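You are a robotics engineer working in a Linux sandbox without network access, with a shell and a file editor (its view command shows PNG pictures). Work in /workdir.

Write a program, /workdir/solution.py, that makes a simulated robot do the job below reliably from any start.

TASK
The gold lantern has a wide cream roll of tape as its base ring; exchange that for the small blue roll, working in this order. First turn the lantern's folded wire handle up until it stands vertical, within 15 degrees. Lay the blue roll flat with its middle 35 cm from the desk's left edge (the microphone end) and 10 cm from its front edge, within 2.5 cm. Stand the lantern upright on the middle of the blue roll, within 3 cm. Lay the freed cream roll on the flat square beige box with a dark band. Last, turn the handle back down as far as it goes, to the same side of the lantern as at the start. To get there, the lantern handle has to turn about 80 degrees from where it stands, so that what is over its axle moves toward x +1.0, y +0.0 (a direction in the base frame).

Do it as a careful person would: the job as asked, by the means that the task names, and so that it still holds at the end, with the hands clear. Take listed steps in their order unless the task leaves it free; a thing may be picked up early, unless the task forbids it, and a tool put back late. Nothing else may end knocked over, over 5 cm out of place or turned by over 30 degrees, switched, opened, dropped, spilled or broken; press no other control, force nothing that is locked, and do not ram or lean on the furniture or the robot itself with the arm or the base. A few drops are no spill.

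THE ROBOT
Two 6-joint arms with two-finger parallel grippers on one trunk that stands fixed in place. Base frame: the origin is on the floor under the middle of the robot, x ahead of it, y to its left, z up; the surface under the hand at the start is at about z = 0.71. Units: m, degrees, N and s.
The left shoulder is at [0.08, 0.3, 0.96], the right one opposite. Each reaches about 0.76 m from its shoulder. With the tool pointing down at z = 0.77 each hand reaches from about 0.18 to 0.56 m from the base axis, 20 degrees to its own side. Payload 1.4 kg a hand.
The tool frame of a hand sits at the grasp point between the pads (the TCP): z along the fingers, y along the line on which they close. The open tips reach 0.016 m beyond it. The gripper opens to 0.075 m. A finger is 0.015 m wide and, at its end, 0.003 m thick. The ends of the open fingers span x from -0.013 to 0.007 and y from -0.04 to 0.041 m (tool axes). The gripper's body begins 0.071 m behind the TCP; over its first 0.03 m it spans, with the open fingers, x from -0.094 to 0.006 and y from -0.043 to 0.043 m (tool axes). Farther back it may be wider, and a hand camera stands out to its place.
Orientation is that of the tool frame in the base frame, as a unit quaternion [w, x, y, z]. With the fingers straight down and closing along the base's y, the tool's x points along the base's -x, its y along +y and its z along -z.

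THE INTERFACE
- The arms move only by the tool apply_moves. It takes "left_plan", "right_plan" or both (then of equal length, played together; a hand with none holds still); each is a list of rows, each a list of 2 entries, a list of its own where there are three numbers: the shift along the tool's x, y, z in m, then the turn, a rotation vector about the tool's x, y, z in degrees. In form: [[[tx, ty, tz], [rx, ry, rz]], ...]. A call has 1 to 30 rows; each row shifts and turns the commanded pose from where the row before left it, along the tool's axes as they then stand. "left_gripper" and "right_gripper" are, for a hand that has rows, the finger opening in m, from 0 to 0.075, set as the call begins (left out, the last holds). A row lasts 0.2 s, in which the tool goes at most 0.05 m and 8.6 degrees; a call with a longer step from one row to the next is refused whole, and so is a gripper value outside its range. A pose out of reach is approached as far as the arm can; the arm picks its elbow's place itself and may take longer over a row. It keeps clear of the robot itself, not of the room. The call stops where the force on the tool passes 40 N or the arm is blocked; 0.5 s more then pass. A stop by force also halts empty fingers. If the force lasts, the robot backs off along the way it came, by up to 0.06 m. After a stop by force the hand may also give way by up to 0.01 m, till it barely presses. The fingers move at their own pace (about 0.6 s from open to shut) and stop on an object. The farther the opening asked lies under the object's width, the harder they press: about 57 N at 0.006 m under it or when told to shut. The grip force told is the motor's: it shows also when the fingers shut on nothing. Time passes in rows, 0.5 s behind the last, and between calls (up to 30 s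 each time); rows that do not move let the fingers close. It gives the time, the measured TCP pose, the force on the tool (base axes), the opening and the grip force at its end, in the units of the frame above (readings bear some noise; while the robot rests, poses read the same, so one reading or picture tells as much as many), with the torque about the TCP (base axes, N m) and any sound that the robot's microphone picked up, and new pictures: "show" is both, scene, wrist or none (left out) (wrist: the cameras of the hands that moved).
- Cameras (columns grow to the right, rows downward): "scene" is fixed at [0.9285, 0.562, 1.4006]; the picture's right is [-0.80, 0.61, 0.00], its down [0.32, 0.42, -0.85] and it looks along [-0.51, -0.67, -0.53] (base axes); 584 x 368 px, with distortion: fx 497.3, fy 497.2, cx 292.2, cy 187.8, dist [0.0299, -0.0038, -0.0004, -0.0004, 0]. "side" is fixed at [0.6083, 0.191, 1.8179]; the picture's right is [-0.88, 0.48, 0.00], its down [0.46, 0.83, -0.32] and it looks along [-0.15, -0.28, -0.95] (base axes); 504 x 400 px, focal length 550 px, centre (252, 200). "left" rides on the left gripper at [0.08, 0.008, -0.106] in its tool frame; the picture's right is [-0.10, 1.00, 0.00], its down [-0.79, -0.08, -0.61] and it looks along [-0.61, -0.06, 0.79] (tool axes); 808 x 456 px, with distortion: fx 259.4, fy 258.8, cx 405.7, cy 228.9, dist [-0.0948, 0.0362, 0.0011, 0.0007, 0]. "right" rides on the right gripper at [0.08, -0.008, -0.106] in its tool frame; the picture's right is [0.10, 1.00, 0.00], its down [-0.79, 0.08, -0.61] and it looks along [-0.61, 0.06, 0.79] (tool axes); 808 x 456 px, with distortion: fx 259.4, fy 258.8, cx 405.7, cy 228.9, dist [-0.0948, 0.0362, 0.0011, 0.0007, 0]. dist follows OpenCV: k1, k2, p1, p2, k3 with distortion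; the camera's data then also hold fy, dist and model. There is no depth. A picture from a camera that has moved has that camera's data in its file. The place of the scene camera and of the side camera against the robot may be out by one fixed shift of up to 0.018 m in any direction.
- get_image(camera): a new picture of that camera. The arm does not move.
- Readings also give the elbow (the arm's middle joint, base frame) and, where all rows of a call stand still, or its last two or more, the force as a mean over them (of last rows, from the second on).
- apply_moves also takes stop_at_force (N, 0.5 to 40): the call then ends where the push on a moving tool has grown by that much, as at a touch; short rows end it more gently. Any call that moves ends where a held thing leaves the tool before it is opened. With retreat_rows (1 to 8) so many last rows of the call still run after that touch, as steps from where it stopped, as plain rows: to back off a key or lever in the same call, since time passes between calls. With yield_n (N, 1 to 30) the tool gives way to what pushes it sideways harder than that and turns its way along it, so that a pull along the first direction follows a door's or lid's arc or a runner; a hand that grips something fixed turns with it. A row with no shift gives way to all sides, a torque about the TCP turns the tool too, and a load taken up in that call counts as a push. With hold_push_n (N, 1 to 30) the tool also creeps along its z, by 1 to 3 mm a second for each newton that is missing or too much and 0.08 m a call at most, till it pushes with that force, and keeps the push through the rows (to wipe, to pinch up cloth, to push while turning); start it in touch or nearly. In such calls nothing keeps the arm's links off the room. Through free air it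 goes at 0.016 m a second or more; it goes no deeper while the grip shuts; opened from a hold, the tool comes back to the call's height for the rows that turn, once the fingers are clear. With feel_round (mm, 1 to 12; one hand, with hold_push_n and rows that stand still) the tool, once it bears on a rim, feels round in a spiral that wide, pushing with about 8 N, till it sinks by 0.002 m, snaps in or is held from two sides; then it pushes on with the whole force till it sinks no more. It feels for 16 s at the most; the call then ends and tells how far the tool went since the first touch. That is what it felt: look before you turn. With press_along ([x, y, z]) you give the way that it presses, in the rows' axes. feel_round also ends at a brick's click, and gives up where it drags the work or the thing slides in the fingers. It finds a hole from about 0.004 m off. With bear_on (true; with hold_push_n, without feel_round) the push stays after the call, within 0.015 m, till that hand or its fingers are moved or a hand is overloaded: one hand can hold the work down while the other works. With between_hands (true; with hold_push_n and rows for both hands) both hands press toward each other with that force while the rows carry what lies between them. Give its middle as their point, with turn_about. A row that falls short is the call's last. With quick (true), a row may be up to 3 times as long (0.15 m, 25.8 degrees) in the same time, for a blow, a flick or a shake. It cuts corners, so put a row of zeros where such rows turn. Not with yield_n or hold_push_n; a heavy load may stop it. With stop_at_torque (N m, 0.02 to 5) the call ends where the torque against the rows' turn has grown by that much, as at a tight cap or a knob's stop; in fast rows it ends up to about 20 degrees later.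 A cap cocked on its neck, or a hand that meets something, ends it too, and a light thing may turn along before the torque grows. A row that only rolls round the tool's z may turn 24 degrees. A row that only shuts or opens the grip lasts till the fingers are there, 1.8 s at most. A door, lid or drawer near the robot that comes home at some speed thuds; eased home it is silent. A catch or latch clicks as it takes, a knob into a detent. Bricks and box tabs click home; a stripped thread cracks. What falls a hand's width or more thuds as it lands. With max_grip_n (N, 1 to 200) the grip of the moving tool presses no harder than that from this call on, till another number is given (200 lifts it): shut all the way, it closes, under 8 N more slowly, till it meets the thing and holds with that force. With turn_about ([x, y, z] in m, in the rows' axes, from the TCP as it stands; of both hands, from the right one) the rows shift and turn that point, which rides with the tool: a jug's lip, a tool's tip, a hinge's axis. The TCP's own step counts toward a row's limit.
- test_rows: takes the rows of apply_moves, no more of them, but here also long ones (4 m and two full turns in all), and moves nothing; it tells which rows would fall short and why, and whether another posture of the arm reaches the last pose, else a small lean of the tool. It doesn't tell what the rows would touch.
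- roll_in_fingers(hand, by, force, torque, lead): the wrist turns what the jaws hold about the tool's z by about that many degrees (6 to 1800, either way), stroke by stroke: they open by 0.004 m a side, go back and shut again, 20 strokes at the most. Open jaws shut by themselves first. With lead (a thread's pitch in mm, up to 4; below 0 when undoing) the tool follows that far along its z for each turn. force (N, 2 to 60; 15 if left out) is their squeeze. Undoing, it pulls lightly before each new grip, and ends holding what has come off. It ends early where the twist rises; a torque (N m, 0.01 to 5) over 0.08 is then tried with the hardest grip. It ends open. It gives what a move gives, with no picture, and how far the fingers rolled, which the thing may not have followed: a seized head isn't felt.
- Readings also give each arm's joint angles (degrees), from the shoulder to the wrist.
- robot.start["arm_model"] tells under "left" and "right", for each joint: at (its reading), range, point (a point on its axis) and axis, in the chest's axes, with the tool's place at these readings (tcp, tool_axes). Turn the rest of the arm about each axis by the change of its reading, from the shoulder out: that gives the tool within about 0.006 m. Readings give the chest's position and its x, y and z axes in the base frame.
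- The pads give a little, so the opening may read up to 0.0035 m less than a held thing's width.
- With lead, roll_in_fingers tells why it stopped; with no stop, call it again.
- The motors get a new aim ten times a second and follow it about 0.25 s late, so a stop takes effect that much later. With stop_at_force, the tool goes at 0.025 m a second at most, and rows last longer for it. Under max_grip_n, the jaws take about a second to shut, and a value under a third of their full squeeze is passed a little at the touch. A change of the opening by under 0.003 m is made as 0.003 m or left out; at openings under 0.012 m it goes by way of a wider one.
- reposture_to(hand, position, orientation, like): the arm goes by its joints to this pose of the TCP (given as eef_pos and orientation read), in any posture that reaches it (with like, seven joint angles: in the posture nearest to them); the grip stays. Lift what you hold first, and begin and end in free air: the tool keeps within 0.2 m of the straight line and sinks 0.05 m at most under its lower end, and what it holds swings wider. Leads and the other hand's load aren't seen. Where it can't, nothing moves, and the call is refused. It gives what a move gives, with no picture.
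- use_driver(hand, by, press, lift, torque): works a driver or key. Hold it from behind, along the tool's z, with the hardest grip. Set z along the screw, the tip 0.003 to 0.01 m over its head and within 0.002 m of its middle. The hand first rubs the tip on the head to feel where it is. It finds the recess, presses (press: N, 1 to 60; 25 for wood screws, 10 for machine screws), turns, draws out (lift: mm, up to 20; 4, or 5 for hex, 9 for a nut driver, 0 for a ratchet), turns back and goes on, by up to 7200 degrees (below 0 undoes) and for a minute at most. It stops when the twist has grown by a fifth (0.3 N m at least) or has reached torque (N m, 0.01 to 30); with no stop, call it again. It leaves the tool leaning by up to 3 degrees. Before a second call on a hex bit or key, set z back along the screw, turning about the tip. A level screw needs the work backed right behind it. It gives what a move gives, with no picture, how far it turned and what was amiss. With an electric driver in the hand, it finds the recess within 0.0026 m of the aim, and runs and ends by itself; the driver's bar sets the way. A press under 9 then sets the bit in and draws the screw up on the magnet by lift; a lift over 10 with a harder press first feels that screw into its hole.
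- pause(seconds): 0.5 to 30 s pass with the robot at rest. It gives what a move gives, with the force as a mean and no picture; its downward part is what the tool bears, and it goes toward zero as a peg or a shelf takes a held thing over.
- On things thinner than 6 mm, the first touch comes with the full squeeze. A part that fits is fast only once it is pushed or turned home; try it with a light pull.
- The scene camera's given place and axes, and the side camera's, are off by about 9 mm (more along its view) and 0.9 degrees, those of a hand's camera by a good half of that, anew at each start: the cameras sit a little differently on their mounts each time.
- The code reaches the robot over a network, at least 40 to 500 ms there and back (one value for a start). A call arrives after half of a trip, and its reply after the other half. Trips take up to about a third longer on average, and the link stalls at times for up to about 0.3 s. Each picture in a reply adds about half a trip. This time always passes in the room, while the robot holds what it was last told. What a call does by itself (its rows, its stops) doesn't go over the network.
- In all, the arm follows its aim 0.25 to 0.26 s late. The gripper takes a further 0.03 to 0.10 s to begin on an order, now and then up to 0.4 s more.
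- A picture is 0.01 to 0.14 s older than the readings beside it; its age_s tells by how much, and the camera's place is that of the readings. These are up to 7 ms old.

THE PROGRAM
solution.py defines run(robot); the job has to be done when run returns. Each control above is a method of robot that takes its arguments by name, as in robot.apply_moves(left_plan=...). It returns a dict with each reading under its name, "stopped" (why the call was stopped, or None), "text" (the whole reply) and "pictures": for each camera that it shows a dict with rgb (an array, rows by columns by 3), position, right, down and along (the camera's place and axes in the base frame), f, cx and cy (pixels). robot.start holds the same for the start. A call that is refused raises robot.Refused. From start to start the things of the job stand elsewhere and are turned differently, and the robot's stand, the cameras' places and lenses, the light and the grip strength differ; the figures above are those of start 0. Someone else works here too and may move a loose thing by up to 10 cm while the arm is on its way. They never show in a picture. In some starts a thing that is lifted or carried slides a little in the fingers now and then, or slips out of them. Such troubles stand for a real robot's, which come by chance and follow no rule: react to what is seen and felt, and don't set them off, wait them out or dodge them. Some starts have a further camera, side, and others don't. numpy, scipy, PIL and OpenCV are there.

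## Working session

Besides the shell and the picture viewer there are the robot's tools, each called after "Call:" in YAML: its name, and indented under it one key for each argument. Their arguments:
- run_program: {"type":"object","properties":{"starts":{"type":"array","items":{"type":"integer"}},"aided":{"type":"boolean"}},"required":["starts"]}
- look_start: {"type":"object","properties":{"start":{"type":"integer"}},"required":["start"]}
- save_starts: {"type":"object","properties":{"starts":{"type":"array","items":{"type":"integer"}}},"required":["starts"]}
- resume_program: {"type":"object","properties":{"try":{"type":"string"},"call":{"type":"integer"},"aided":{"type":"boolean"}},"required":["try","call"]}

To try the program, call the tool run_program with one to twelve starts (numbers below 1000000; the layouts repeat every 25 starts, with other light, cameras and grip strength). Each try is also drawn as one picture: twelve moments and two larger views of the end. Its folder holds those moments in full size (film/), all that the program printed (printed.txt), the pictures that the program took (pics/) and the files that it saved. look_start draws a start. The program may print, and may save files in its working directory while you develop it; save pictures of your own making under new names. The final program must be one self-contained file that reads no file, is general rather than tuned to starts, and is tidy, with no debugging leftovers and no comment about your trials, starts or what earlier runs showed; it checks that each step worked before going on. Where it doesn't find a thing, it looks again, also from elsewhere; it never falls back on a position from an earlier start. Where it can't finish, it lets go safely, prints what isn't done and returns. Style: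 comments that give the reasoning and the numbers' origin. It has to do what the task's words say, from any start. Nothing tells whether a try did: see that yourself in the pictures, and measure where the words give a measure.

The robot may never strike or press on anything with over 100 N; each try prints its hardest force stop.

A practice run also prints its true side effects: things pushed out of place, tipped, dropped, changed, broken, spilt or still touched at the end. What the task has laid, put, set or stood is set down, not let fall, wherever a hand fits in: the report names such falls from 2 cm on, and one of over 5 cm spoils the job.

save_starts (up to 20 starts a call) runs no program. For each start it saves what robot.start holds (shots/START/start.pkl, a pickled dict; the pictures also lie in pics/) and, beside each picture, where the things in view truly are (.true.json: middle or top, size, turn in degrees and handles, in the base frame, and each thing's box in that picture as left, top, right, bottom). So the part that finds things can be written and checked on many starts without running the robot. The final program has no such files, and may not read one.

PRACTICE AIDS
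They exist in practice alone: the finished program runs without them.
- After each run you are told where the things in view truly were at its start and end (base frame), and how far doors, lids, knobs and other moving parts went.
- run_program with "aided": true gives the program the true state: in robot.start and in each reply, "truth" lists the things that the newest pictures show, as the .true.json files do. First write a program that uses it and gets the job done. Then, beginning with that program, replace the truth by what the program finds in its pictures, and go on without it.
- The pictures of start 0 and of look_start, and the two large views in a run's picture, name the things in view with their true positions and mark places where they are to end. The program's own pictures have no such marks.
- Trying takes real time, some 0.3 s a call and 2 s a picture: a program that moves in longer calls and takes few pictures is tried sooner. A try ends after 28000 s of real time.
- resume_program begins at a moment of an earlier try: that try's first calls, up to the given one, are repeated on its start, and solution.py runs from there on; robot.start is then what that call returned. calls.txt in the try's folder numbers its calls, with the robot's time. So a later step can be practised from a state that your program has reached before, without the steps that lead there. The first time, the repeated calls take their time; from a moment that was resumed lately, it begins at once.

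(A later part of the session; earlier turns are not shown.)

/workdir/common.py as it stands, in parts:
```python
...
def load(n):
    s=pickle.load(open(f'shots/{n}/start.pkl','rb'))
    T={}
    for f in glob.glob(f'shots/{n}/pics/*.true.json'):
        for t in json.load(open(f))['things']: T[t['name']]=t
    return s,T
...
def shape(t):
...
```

View /workdir/pics/v.jpg

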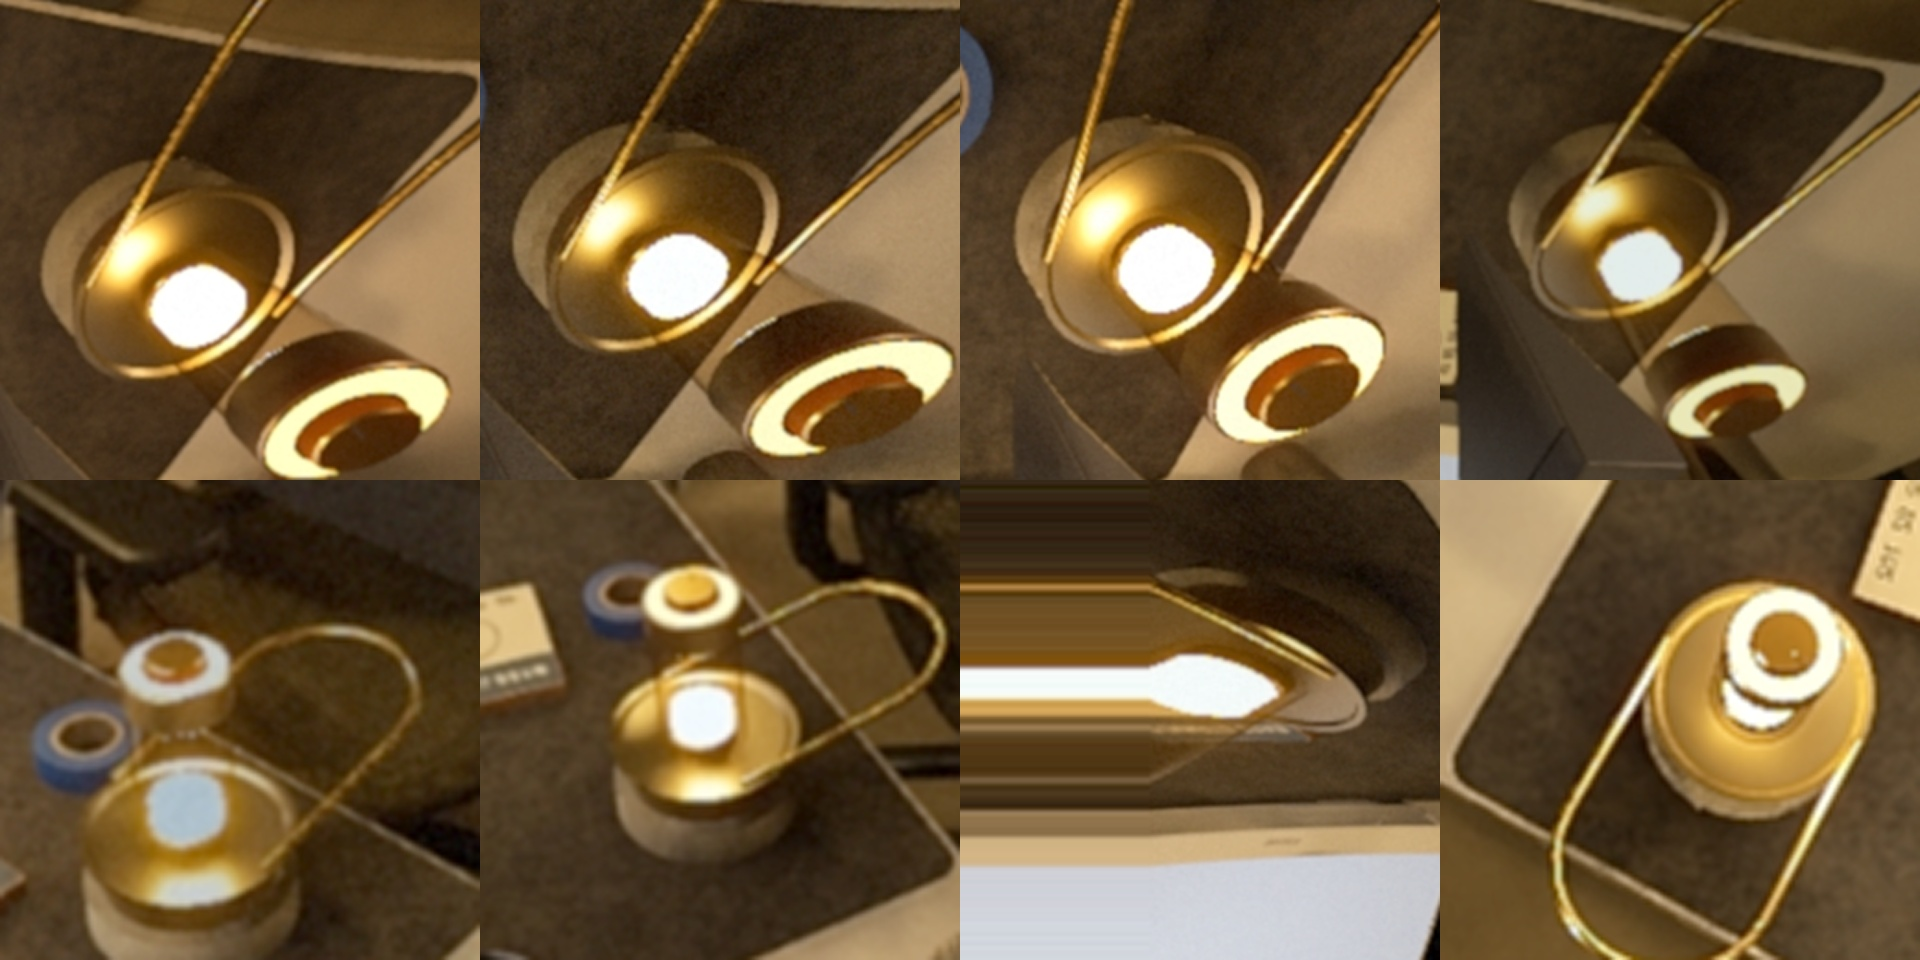

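```bash
cd /workdir; mkdir -p dev; cat > dev/base.py <<'E'
import numpy as np, cv2, pickle
from scipy.spatial.transform import Rotation as Rot
np.set_printoptions(precision=4,suppress=True,linewidth=170)
def qmat(q): return Rot.from_quat([q[1],q[2],q[3],q[0]]).as_matrix()
def frame(heading,tilt=0,lean=0):
    """heading: azimuth of tool -x; tilt: about tool y (fingers swing to heading); lean: about the horizontal heading axis (fingers swing to heading's left)"""
    return Rot.from_euler('ZXY',[heading,lean,180-tilt],degrees=True).as_matrix()
class Dev:
    def __init__(s,robot):
        s.r=robot;s.last=robot.start;s.log=[];s.keep(robot.start,'start')
    def keep(s,rep,tag):
        s.last=rep;s.log.append((tag,rep))
    def save(s): pickle.dump(s.log,open('log.pkl','wb'))
    def pose(s,h): return np.array(s.last[h+'_eef_pos']),qmat(s.last[h+'_orientation'])
    def rows(s,h,way,step=.04,turn=7):
        p,R=s.pose(h);rows=[]
        for q,S in way:
            S=R if S is None else S;q=np.array(q,float)
            w=Rot.from_matrix(R.T@S).as_rotvec()
            n=int(max(1,np.ceil(np.linalg.norm(q-p)/step),np.ceil(np.degrees(np.linalg.norm(w))/turn)))
            for i in range(n):
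                Ri=R@Rot.from_rotvec(w*i/n).as_matrix()
                rows.append([(Ri.T@(q-p)/n).tolist(),np.degrees(w/n).tolist()])
            p,R=q,S
        return rows
    def go(s,h,way,tag='',grip=None,show='none',step=.04,turn=7,**kw):
        rows=s.rows(h,way,step,turn)
        for i in range(0,len(rows),30):
            a={h+'_plan':rows[i:i+30]}
            if grip is not None:a[h+'_gripper']=grip
            rep=s.r.apply_moves(show=show if i+30>=len(rows) else 'none',**a,**kw);s.keep(rep,tag)
        p,R=s.pose(h);S=way[-1][1]
        print(tag,'t',rep['time_s'],'err',((p-way[-1][0])*1e3).round(1),np.degrees(Rot.from_matrix(R@S.T).as_rotvec()).round(1) if S is not None else '','F',rep[h+'_wrist_force'],'gap',rep[h+'_finger_gap'],rep[h+'_grip_force'],rep['stopped'] or '')
        return rep
    def pic(s,c,tag=''):
        rep=s.r.get_image(camera=c);s.log.append((tag,rep));return rep
    def truth(s,name):
        for tag,rep in s.log[::-1]:
            t=rep.get('truth') or []
            if isinstance(t,dict): t=t.get('things',t)
            for x in t:
                if x['name']==name:return x
E
cat > dev/e1.py <<'E'
def run(robot):
    d=Dev(robot)
    print(type(robot.start['truth']),str(robot.start['truth'])[:300])
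    try:
        h='right'
        for i,(p,R) in enumerate([((.4,-.3,1.0),frame(0)),((.35,-.15,1.0),frame(0,20)),((.4,-.05,1.0),frame(20,20)),((.42,0,1.0),frame(50,30)),((.42,-.2,1.0),frame(90,0,-30)),
              ((.35,-.3,.95),frame(45,20)),((.45,-.4,.9),frame(-30,10)),((.45,-.3,.82),frame(0,10)),((.4,-.3,.885),frame(0))]):
            d.go(h,[(p,R)],f'a{i}',show='wrist')
            d.go(h,[(p,R)],f'b{i}')
        print(d.last['text'])
        r=d.pic('right');print(r.keys(),r['text'])
        H=d.truth('lantern handle');piv=np.array(H['pivot']);L=.1595
        ap=lambda a:piv+L*np.array([-np.sin(np.radians(a)),0,np.cos(np.radians(a))])
        R=frame(90,0,-45);z=R[:,2];print(R)
        d.go(h,[(ap(80)-.07*z+[0,-.05,.04],R)],'pre0')
        d.go(h,[(ap(80)-.07*z,R)],'pre1',show='both')
        d.go(h,[(ap(80)-.04*z,R)],'pre2',show='wrist')
        d.go(h,[(ap(80)+.005*z,R)],'at',show='both',grip=.05)
        d.pic('left')
        d.go(h,[(ap(80)+.005*z,R)],'cage',show='wrist',grip=.014)
        for a in(60,40,20,0):
            d.go(h,[(ap(b)+.005*z,R) for b in np.arange(a+16,a-1,-4)],f'arc{a}',show='both')
            print('  ',d.truth('lantern handle')['now'],d.truth('table lantern'))
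        d.pic('left')
        d.go(h,[(ap(0),R)]*5,'pinch',show='both',grip=0)
        print('  ',d.truth('lantern handle')['now'],d.truth('table lantern'))
        d.go(h,[(ap(0)+[0,0,.03],R)],'lift',show='both',step=.01)
        print('  ',d.truth('lantern handle')['now'],d.truth('table lantern'))
        d.pic('left')
        d.go(h,[(ap(0)+[0,.2,.03],R)],'carry',show='both',step=.02)
        print('  ',d.truth('lantern handle')['now'],d.truth('table lantern'))
        d.pic('left')
        d.go(h,[(ap(0)+[0,.2,-.03],R)],'down',show='both',step=.01)
        print('  ',d.truth('lantern handle')['now'],d.truth('table lantern'))
        d.go(h,[(ap(0)+[0,.2,-.03],R)]*4,'open',grip=.05)
        d.go(h,[(ap(0)+[0,.2,-.03]-.07*z,R)],'back',show='both')
        print('  ',d.truth('lantern handle')['now'],d.truth('table lantern'))
        d.go(h,[((.35,-.15,1.0),frame(40,20))],'away',show='both')
    finally: d.save()
E
cat dev/base.py dev/e1.py > solution.py; python3 -c "
exec(open('dev/base.py').read());print(frame(0),frame(0,20),frame(90,0,-45),sep='\n')"
```

```text
[[-1.  0.  0.]
 [ 0.  1.  0.]
 [-0.  0. -1.]]
[[-0.9397  0.      0.342 ]
 [ 0.      1.      0.    ]
 [-0.342   0.     -0.9397]]
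[[-0.     -0.7071  0.7071]
 [-1.      0.      0.    ]
 [-0.     -0.7071 -0.7071]]
```

Call:
run_program:
  starts: [0]
  aided: true

```text
start 0: the program ran to its end; ended at 52 s after 39 calls; force stops 0; side effects: none; picture: runs/005_start0/film.png
truly, at the start (base frame, m): lantern handle middle [0.408, -0.12, 0.787], turned to 80.0 degrees (shut -80.0, open 80.0); insulating tape middle [0.493, -0.254, 0.722], turned 162.0 degrees; desk left side top [0.52, 0.12, 0.71], turned -90.0 degrees; table lantern middle [0.5, -0.12, 0.805], turned -90.0 degrees; masking tape middle [0.5, -0.12, 0.725], turned -90.0 degrees; sealed box of bass strings middle [0.643, -0.351, 0.72], turned -91.0 degrees; microphone mute button middle [0.521, 0.241, 0.893], slid to -0.0 (shut 0.0, open 0.002); microphone middle [0.514, 0.224, 0.86], turned to -0.0 degrees (shut -10.0, open 45.0); microphone arm middle [0.535, 0.346, 0.813], turned to 0.0 degrees (shut -50.0, open 15.0); lantern dial middle [0.5, -0.12, 0.876], turned to 120.0 degrees (shut 0.0, open 180.0); microphone forearm middle [0.606, 0.34, 0.884], turned to -0.0 degrees (shut -40.0, open 60.0); felt desk mat middle [0.563, -0.342, 0.711], turned -90.0 degrees; headset middle [0.6, 0.485, 0.801], turned -90.0 degrees; palm pad middle [0.479, -0.59, 0.72]; thumb ball middle [0.597, -0.569, 0.74], turned to -0.0 degrees (shut 0.0, open 360.0); steel tumbler middle [0.711, 0.106, 0.796], turned -90.0 degrees
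truly, at the end (base frame, m): lantern handle middle [0.508, 0.08, 0.835], turned to 6.7 degrees (shut -80.0, open 80.0); insulating tape middle [0.493, -0.254, 0.722], turned 162.0 degrees; desk left side top [0.52, 0.12, 0.71], turned -90.0 degrees; table lantern middle [0.519, 0.078, 0.777], turned -100.0 degrees; masking tape middle [0.5, -0.12, 0.725], turned -90.0 degrees; sealed box of bass strings middle [0.643, -0.351, 0.72], turned -91.0 degrees; microphone mute button middle [0.521, 0.241, 0.893], slid to -0.0 (shut 0.0, open 0.002); microphone middle [0.514, 0.224, 0.86], turned to -0.0 degrees (shut -10.0, open 45.0); microphone arm middle [0.535, 0.346, 0.813], turned to 0.0 degrees (shut -50.0, open 15.0); microphone forearm middle [0.606, 0.34, 0.884], turned to -0.0 degrees (shut -40.0, open 60.0); lantern dial middle [0.519, 0.078, 0.848], turned to 120.0 degrees (shut 0.0, open 180.0); headset middle [0.6, 0.485, 0.801], turned -90.0 degrees; steel tumbler middle [0.711, 0.106, 0.796], turned -90.0 degrees; felt desk mat middle [0.563, -0.342, 0.711], turned -90.0 degrees
truly, parts that move: lantern handle turns from -80 (shut) to 80 (open) degrees: 80 at the start, 1.9 to 80 on the way, 6.7 at the end; microphone mute button slides from 0 (shut) to 2 (open) mm: -0 at the start, -0 to -0 on the way, -0 at the end; microphone turns from -10 (shut) to 45 (open) degrees: -0 at the start, -0 to -0 on the way, -0 at the end; microphone arm turns from -50 (shut) to 15 (open) degrees: 0 at the start, 0 to 0 on the way, 0 at the end; lantern dial turns from 0 (shut) to 180 (open) degrees: 120 at the start, 120 to 120 on the way, 120 at the end; microphone forearm turns from -40 (shut) to 60 (open) degrees: -0 at the start, -0 to -0 on the way, -0 at the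 end; thumb ball turns from 0 (shut) to 360 (open) degrees: -0 at the start, -0 to -0 on the way, -0 at the end; small monitor turns from 0 (shut) to 20 (open) degrees: -0 at the start, -0 to -0 on the way, -0 at the end
-0.4 -0.2] [ 0.1 -0.9 -0.1] F [-2.1, -1.1, 2.6] gap 0.0749 0.1 
at t 29.8 err [0.1 2.3 1.2] [-0.2 -0.1 -0.4] F [-2.5, -1.6, 3.4] gap 0.0499 0.1 
cage t 31.3 err [2.7 2.9 1.3] [ 0.2 -0.1 -0.1] F [0.0, 0.6, 1.9] gap 0.014 0.0 
arc60 t 33.0 err [-4.  -3.9 -9.5] [-0.6  1.1  0.1] F [-1.3, 0.9, -2.7] gap 0.014 0.5 
   67.5 {'name': 'table lantern', 'centre': [0.5, -0.12, 0.805], 'size': [0.1, 0.1, 0.134], 'yaw': -90.0, 'tilt': 0, 'foot_top_z': [0.738, 0.872]}
arc40 t 34.6 err [-0.4  1.1 -1.8] [-0.4  0.3  0.3] F [-1.8, -0.2, -3.6] gap 0.014 0.7 
   44.2 {'name': 'table lantern', 'centre': [0.5, -0.12, 0.805], 'size': [0.1, 0.1, 0.134], 'yaw': -90.0, 'tilt': 0, 'foot_top_z': [0.738, 0.872]}
arc20 t 36.3 err [0.1 0.  7.4] [ 1.  -0.8  0.1] F [-6.8, -3.9, -0.2] gap 0.014 0.3 
   20.9 {'name': 'table lantern', 'centre': [0.5, -0.12, 0.805], 'size': [0.1, 0.1, 0.134], 'yaw': -90.0, 'tilt': 0, 'foot_top_z': [0.738, 0.872]}
arc0 t 38.0 err [-0.5  1.   2.3] [ 0.2 -0.2 -0.4] F [-6.0, -3.3, -0.2] gap 0.014 0.2 
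   2.0 {'name': 'table lantern', 'centre': [0.5, -0.12, 0.805], 'size': [0.1, 0.1, 0.134], 'yaw': -90.0, 'tilt': 0, 'foot_top_z': [0.738, 0.872]}
pinch t 39.9 err [ 2.9  2.2 -2.1] [0.3 0.2 0.5] F [0.9, 1.7, 0.1] gap 0.0051 57.4 
   2.6 {'name': 'table lantern', 'centre': [0.503, -0.119, 0.805], 'size': [0.1, 0.1, 0.134], 'yaw': -100.0, 'tilt': 0, 'foot_top_z': [0.738, 0.872]}
lift t 41.4 err [-11.8  -5.4 -29.4] [-1.9  4.6  0.7] F [-0.5, -0.8, -7.0] gap 0.0051 56.8 
   3.1 {'name': 'table lantern', 'centre': [0.484, -0.133, 0.807], 'size': [0.1, 0.1, 0.134], 'yaw': -99.0, 'tilt': 3, 'foot_top_z': [0.736, 0.877]}
carry t 44.4 err [3.8 1.2 4.8] [-0.8  0.6  0.6] F [-3.9, -4.5, -5.3] gap 0.0051 57.1 
   3.1 {'name': 'table lantern', 'centre': [0.516, 0.084, 0.853], 'size': [0.1, 0.1, 0.134], 'yaw': -100.0, 'tilt': 3, 'foot_top_z': [0.783, 0.924]}
down t 47.0 err [8.1 2.3 4.7] [ 0.5 -1.4 -0.5] F [-0.7, -0.4, -3.2] gap 0.0051 57.2 
   6.7 {'name': 'table lantern', 'centre': [0.519, 0.077, 0.777], 'size': [0.1, 0.1, 0.134], 'yaw': -100.0, 'tilt': 0, 'foot_top_z': [0.71, 0.844]}
open t 48.5 err [ 6.6  0.4 22.2] [ 1.6 -3.5 -0.8] F [-0.9, -2.7, -1.0] gap 0.0503 0.1 
back t 49.5 err [ 0.8  3.9 -2.6] [ 0.3 -0.4  0.2] F [7.0, 11.1, 1.3] gap 0.0503 0.0 
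   6.7 {'name': 'table lantern', 'centre': [0.519, 0.078, 0.777], 'size': [0.1, 0.1, 0.134], 'yaw': -100.0, 'tilt': 0, 'foot_top_z': [0.71, 0.844]}
away t 52.2 err [ 1.7 -0.3  6. ] [-0.5 -0.7 -0.2] F [6.0, 4.3, 3.0] gap 0.0503 0.1
```

```bash
cd /workdir/runs/005_start0; ls . pics | head -80 | tr '\n' ' '; cut -c1-250 printed.txt | head -70; head -5 calls.txt | cut -c1-300
```

```text
.: calls.txt film film.png log.pkl pics printed.txt solution.py  pics: 000_left.json 000_left.png 000_right.json 000_right.png 000_scene.json 000_scene.png 000_side.json 000_side.png 001_right.json 001_right.png 003_right.json 003_right.png 005_right.json 005_right.png 008_right.json 008_right.png 010_right.json 010_right.png 013_right.json 013_right.png 015_right.json 015_right.png 018_right.json 018_right.png 020_right.json 020_right.png 023_right.json 023_right.png 025_right.json 025_right.png 025_scene.json 025_scene.png 026_right.json 026_right.png 027_right.json 027_right.png 027_scene.json 027_scene.png 028_left.json 028_left.png 029_right.json 029_right.png 030_right.json 030_right.png 030_scene.json 030_scene.png 031_right.json 031_right.png 031_scene.json 031_scene.png 032_right.json 032_right.png 032_scene.json 032_scene.png 033_right.json 033_right.png 033_scene.json 033_scene.png 034_left.json 034_left.png 035_right.json 035_right.png 035_scene.json 035_scene.png 036_right.json 036_right.png 036_scene.json 036_scene.png 037_left.json 037_left.png <class 'list'> [{'name': 'lantern handle', 'centre': [0.408, -0.12, 0.787], 'handles': [[0.343, -0.12, 0.799]], 'moves': 'turns', 'axis': [0.0, -1.0, 0.0], 'pivot': [0.5, -0.12, 0.771], 'now': 80.0, 'shut_open': [-80.0, 80.0]}, {'name': 'insulating t
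a0 t 1.2 err [-0.7 -0.5  0.6] [ 0.  -0.2  0. ] F [-4.6, -1.2, -2.1] gap 0.0749 0.0 
b0 t 2.1 err [-0.7 -0.3  0.7] [ 0.  -0.2  0. ] F [-3.9, -0.4, -1.8] gap 0.0749 0.1 
a1 t 3.5 err [ 1.7  1.  -1.7] [0.1 0.8 0.2] F [5.1, 3.2, 2.3] gap 0.0749 0.0 
b1 t 4.3 err [ 0.6 -0.2 -0.4] [-0.2  0.3 -0. ] F [4.1, 0.8, 1.2] gap 0.0749 0.0 
a2 t 5.5 err [ 0.1 -3.5  3.2] [-0.  -0.9 -1. ] F [-7.0, -6.9, -4.4] gap 0.0749 0.0 
b2 t 6.3 err [0.  0.3 0.4] [ 0.2 -0.1 -0.1] F [-4.2, -3.6, -1.2] gap 0.0749 0.1 
a3 t 7.9 err [-1.8 -0.1 -0.3] [-0.1  0.4  0. ] F [-5.8, -5.6, -3.7] gap 0.0749 0.1 
b3 t 8.9 err [ 0.5  1.4 -0.8] [0.  0.2 0.3] F [4.1, 3.2, 2.4] gap 0.0749 0.0 
a4 t 11.1 err [ 1.6  4.9 -1.7] [0.2 0.3 0.5] F [4.3, 4.0, 3.3] gap 0.0749 0.0 
b4 t 12.1 err [ 0.7 -0.7 -0.5] [-0.3 -0.1  0.3] F [4.3, 4.5, 3.2] gap 0.0749 0.0 
a5 t 14.3 err [3.7 0.4 4.1] [-0.3 -1.3  0.2] F [2.0, 1.8, 2.0] gap 0.0749 0.1 
b5 t 15.1 err [-0.9 -0.1  0.6] [-0.1 -0.1 -0. ] F [0.7, 0.7, 3.0] gap 0.0749 0.1 
a6 t 17.9 err [-5.2  1.  -5.4] [0.6 0.7 0.5] F [-9.6, 2.3, -1.3] gap 0.0749 0.1 
b6 t 18.7 err [ 0.  -1.   0.5] [ 0.   0.1 -0.5] F [-7.2, 0.8, -2.6] gap 0.0749 0.0 
a7 t 20.3 err [ 3.1 -2.5  3.1] [-0.1 -0.2 -0.5] F [4.3, -0.5, 0.7] gap 0.0749 0.1 
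b7 t 21.2 err [-0.7 -0.2 -0.4] [-0.1  0.1 -0. ] F [2.6, -0.4, -0.2] gap 0.0749 0.0 
a8 t 22.4 err [-3.9  1.1 -8.8] [0.2 1.1 0.1] F [5.8, -0.1, -0.7] gap 0.0749 0.0 
b8 t 23.2 err [-0.8  0.1 -1.1] [0.1 0.3 0. ] F [-0.5, 0.1, -2.5] gap 0.0749 0.0 
time_s: 23.2
left_eef_pos: [0.3979, 0.2997, 0.8858]
left_orientation: [0.003, 0.005, 1.0, 0.003]
left_wrist_force: [-0.9, 0.4, -0.1]
left_ft_torque: [0.01, 0.02, -0.01]
left_finger_gap: 0.0749
left_grip_force: 0.2
left_joint angles: [0.3, 26.6, 0.0, 93.2, 59.9, 90.4, -0.3]
left_elbow: [0.198, 0.299, 1.1961]
right_eef_pos: [0.3992, -0.2999, 0.8839]
right_orientation: [-0.003, 0.0, 1.0, 0.001]
right_wrist_force: [-0.5, 0.1, -2.5]
right_ft_torque: [0.03, -0.02, -0.03]
right_finger_gap: 0.0749
right_grip_force: 0.0
right_joint angles: [0.0, 27.7, 0.0, 92.2, 60.6, 89.9, 0.0]
right_elbow: [0.2031, -0.3, 1.1941]
right joints allow a turn about the tool's z of: [120.0, -120.0]
chest position: [-0.0001, 0.0002, 0.9601]
chest axes: [[1.0, 0.0, 0.0], [0.0, 1.0, 0.0], [0.0, 0.0, 1.0]]
dict_keys(['stopped', 'text', 'taken', 'truth', 'pictures']) taken
[[-0.     -0.7071  0.7071]
 [-1.      0.      0.    ]
 [-0.     -0.7071 -0.7071]]
pre0 t 26.9 err [ 2.9 -1.   2.4] [-0.4 -0.6 -0.2] F [2.7, 2.2, 0.5] gap 0.0749 0.1 
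pre1 t 27.9 err [-0.9 -3.3  1.7] [-0.1  0.1  0.6] F [-0.5, -6.0, 2.1] gap 0.0749 0.0 
pre2 t 28.8 err [-1.7 -0.4 -0.2] [ 0.1 -0.9 -0.1] F [-2.1, -1.1, 2.6] gap 0.0749 0.1 
at t 29.8 err [0.1 2.3 1.2] [-0.2 -0.1 -0.4] F [-2.5, -1.6, 3.4] gap 0.0499 0.1 
cage t 31.3 err [2.7 2.9 1.3] [ 0.2 -0.1 -0.1] F [0.0, 0.6, 1.9] gap 0.014 0.0 
arc60 t 33.0 err [-4.  -3.9 -9.5] [-0.6  1.1  0.1] F [-1.3, 0.9, -2.7] gap 0.014 0.5 
   67.5 {'name': 'table lantern', 'centre': [0.5, -0.12, 0.805], 'size': [0.1, 0.1, 0.134], 'yaw': -90.0, 'tilt': 0, 'foot_top_z': [0.738, 0.872]}
arc40 t 34.6 err [-0.4  1.1 -1.8] [-0.4  0.3  0.3] F [-1.8, -0.2, -3.6] gap 0.014 0.7 
   44.2 {'name': 'table lantern', 'centre': [0.5, -0.12, 0.805], 'size': [0.1, 0.1, 0.134], 'yaw': -90.0, 'tilt': 0, 'foot_top_z': [0.738, 0.872]}
arc20 t 36.3 err [0.1 0.  7.4] [ 1.  -0.8  0.1] F [-6.8, -3.9, -0.2] gap 0.014 0.3 
   20.9 {'name': 'table lantern', 'centre': [0.5, -0.12, 0.805], 'size': [0.1, 0.1, 0.134], 'yaw': -90.0, 'tilt': 0, 'foot_top_z': [0.738, 0.872]}
arc0 t 38.0 err [-0.5  1.   2.3] [ 0.2 -0.2 -0.4] F [-6.0, -3.3, -0.2] gap 0.014 0.2 
   2.0 {'name': 'table lantern', 'centre': [0.5, -0.12, 0.805], 'size': [0.1, 0.1, 0.134], 'yaw': -90.0, 'tilt': 0, 'foot_top_z': [0.738, 0.872]}
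pinch t 39.9 err [ 2.9  2.2 -2.1] [0.3 0.2 0.5] F [0.9, 1.7, 0.1] gap 0.0051 57.4 
   2.6 {'name': 'table lantern', 'centre': [0.503, -0.119, 0.805], 'size': [0.1, 0.1, 0.134], 'yaw': -100.0, 'tilt': 0, 'foot_top_z': [0.738, 0.872]}
lift t 41.4 err [-11.8  -5.4 -29.4] [-1.9  4.6  0.7] F [-0.5, -0.8, -7.0] gap 0.0051 56.8 
   3.1 {'name': 'table lantern', 'centre': [0.484, -0.133, 0.807], 'size': [0.1, 0.1, 0.134], 'yaw': -99.0, 'tilt': 3, 'foot_top_z': [0.736, 0.877]}
carry t 44.4 err [3.8 1.2 4.8] [-0.8  0.6  0.6] F [-3.9, -4.5, -5.3] gap 0.0051 57.1 
   3.1 {'name': 'table lantern', 'centre': [0.516, 0.084, 0.853], 'size': [0.1, 0.1, 0.134], 'yaw': -100.0, 'tilt': 3, 'foot_top_z': [0.783, 0.924]}
down t 47.0 err [8.1 2.3 4.7] [ 0.5 -1.4 -0.5] F [-0.7, -0.4, -3.2] gap 0.0051 57.2 
   6.7 {'name': 'table lantern', 'centre': [0.519, 0.077, 0.777], 'size': [0.1, 0.1, 0.134], 'yaw': -100.0, 'tilt': 0, 'foot_top_z': [0.71, 0.844]}
open t 48.5 err [ 6.6  0.4 22.2] [ 1.6 -3.5 -0.8] F [-0.9, -2.7, -1.0] gap 0.0503 0.1 
back t 49.5 err [ 0.8  3.9 -2.6] [ 0.3 -0.4  0.2] F [7.0, 11.1, 1.3] gap 0.0503 0.0 
   6.7 {'name': 'table lantern', 'centre': [0.519, 0.078, 0.777], 'size': [0.1, 0.1, 0.134], 'yaw': -100.0, 'tilt': 0, 'foot_top_z': [0.71, 0.844]}
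away t 52.2 err [ 1.7 -0.3  6. ] [-0.5 -0.7 -0.2] F [6.0, 4.3, 3.0] gap 0.0503 0.1 
1 1.2 s apply_moves
2 2.1 s apply_moves
3 3.5 s apply_moves
4 4.3 s apply_moves
5 5.5 s apply_moves
```

View /workdir/runs/005_start0/film.png

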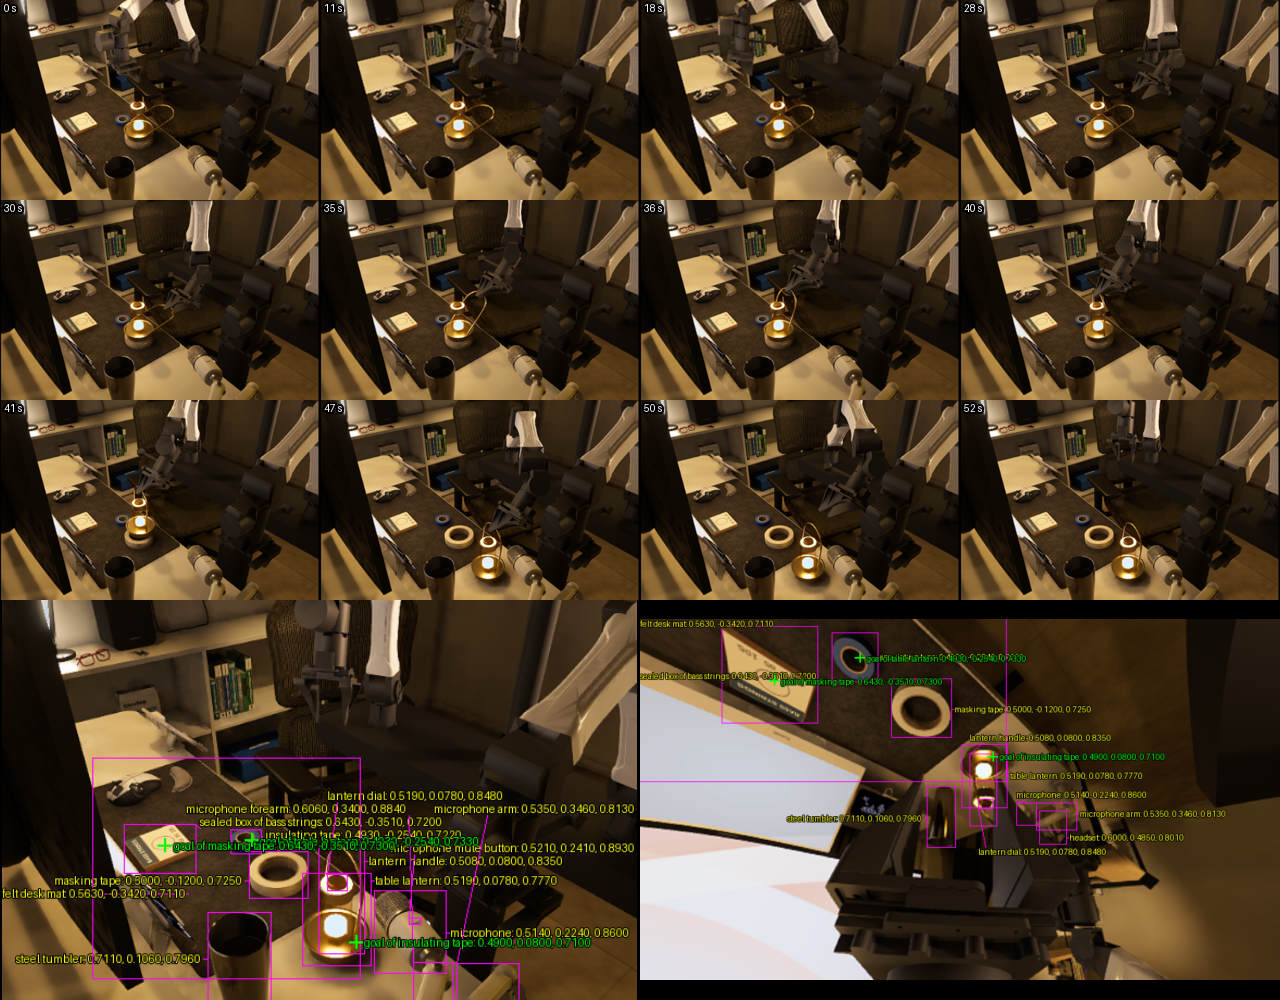

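```bash
cd /workdir; cat > dev/mont.py <<'E'
import sys,pickle,numpy as np,cv2
def mont(ims,labels,out,cols=3,w=640,gamma=.7):
    o=[]
    for im,l in zip(ims,labels):
        im=(255*(im/255.)**gamma).astype('uint8');H=int(w*456/808) if ims[0].shape[1]==808 else int(w*ims[0].shape[0]/ims[0].shape[1])
        im=cv2.resize(im,(w,H),interpolation=cv2.INTER_AREA if im.shape[1]>w else cv2.INTER_CUBIC);cv2.putText(im,str(l),(4,16),0,.55,(0,255,0),1);o.append(im)
    while len(o)%cols:o.append(o[0]*0)
    cv2.imwrite(out,np.vstack([np.hstack(o[i:i+cols]) for i in range(0,len(o),cols)]))
if __name__=='__main__':
    log=pickle.load(open(sys.argv[1]+'/log.pkl','rb'));cam=sys.argv[2];tags=sys.argv[3:]
    ims=[];ls=[]
    for t,r in log:
        if cam in r.get('pictures',{}) and (not tags or t in tags): ims.append(r['pictures'][cam]['rgb'][:,:,::-1]);ls.append(t)
    mont(ims,ls,'pics/v.jpg')
E
python3 dev/mont.py runs/005_start0 right a1 a4 pre1 at cage arc40 arc0 pinch lift carry down back
```

```text
(no output)
```

View /workdir/pics/v.jpg

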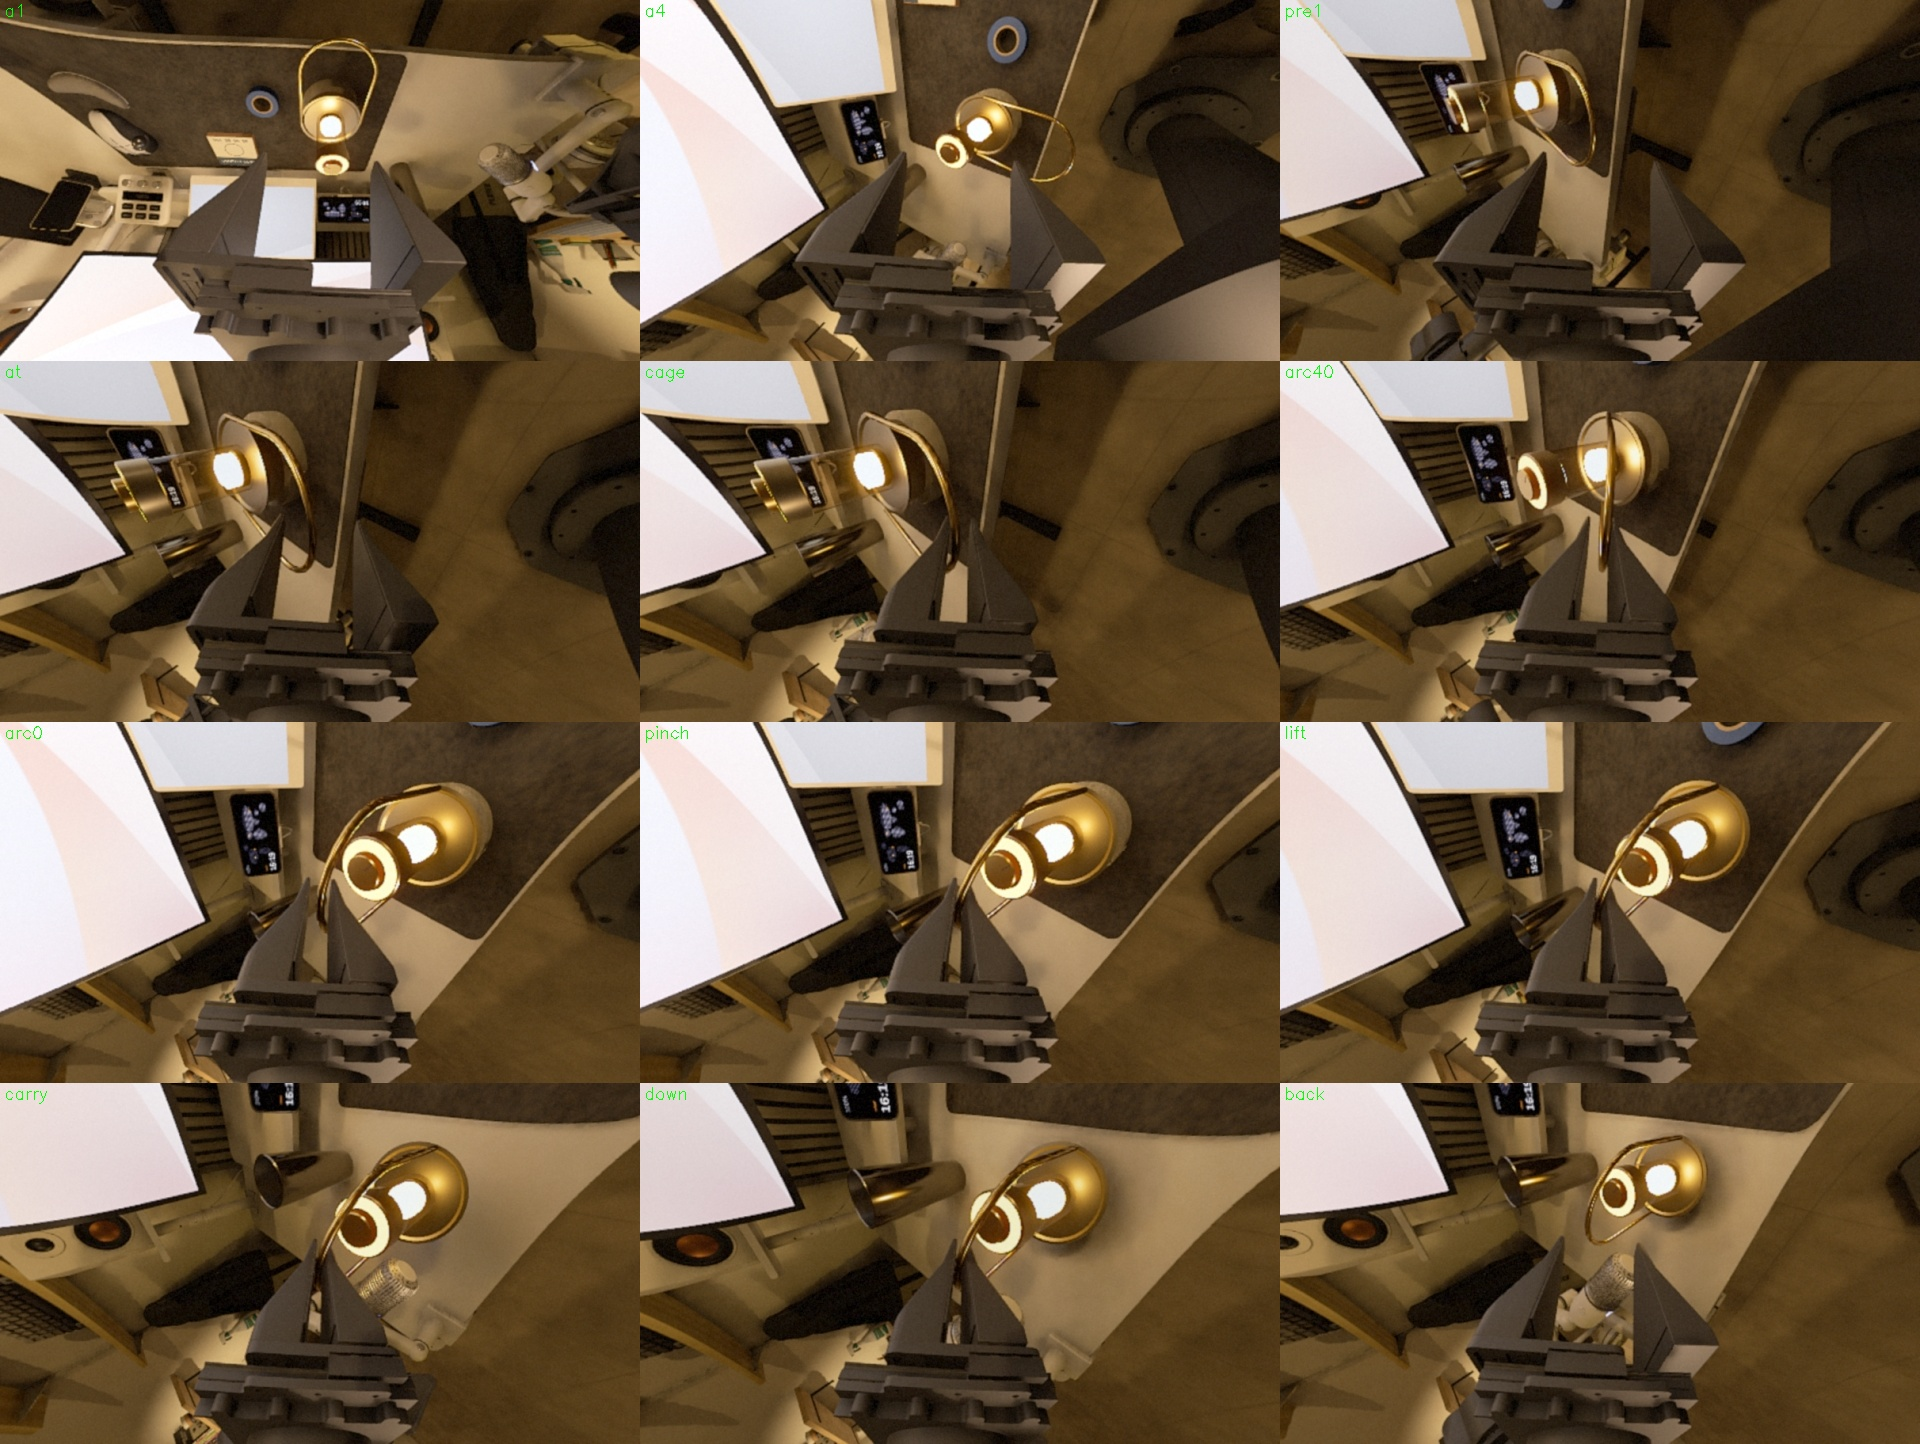

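```bash
cd /workdir; cat > dev/zoom.py <<'E'
import sys,pickle,numpy as np,cv2
log=pickle.load(open('runs/005_start0/log.pkl','rb'))
P={t:r['pictures']['right']['rgb'][:,:,::-1] for t,r in log if 'right' in r.get('pictures',{})}
def crop(im,x,y,w,h,k):
    c=cv2.resize((255*(im[y:y+h,x:x+w]/255.)**.6).astype('uint8'),None,fx=k,fy=k,interpolation=cv2.INTER_CUBIC)
    for gx in range(-(-x//20)*20,x+w,20): cv2.line(c,(int((gx-x+.5)*k),0),(int((gx-x+.5)*k),8),(0,255,0));cv2.putText(c,str(gx),(int((gx-x)*k)-10,20),0,.35,(0,255,0))
    for gy in range(-(-y//20)*20,y+h,20): cv2.line(c,(0,int((gy-y+.5)*k)),(8,int((gy-y+.5)*k)),(0,255,0));cv2.putText(c,str(gy),(10,int((gy-y)*k)+4),0,.35,(0,255,0))
    return c
a=crop(P['a4'],180,170,440,220,4);b=crop(P['cage'],180,170,440,220,4)
cv2.imwrite('pics/v.jpg',np.vstack([a,b]))
E
python3 dev/zoom.py
```

```text
(no output)
```

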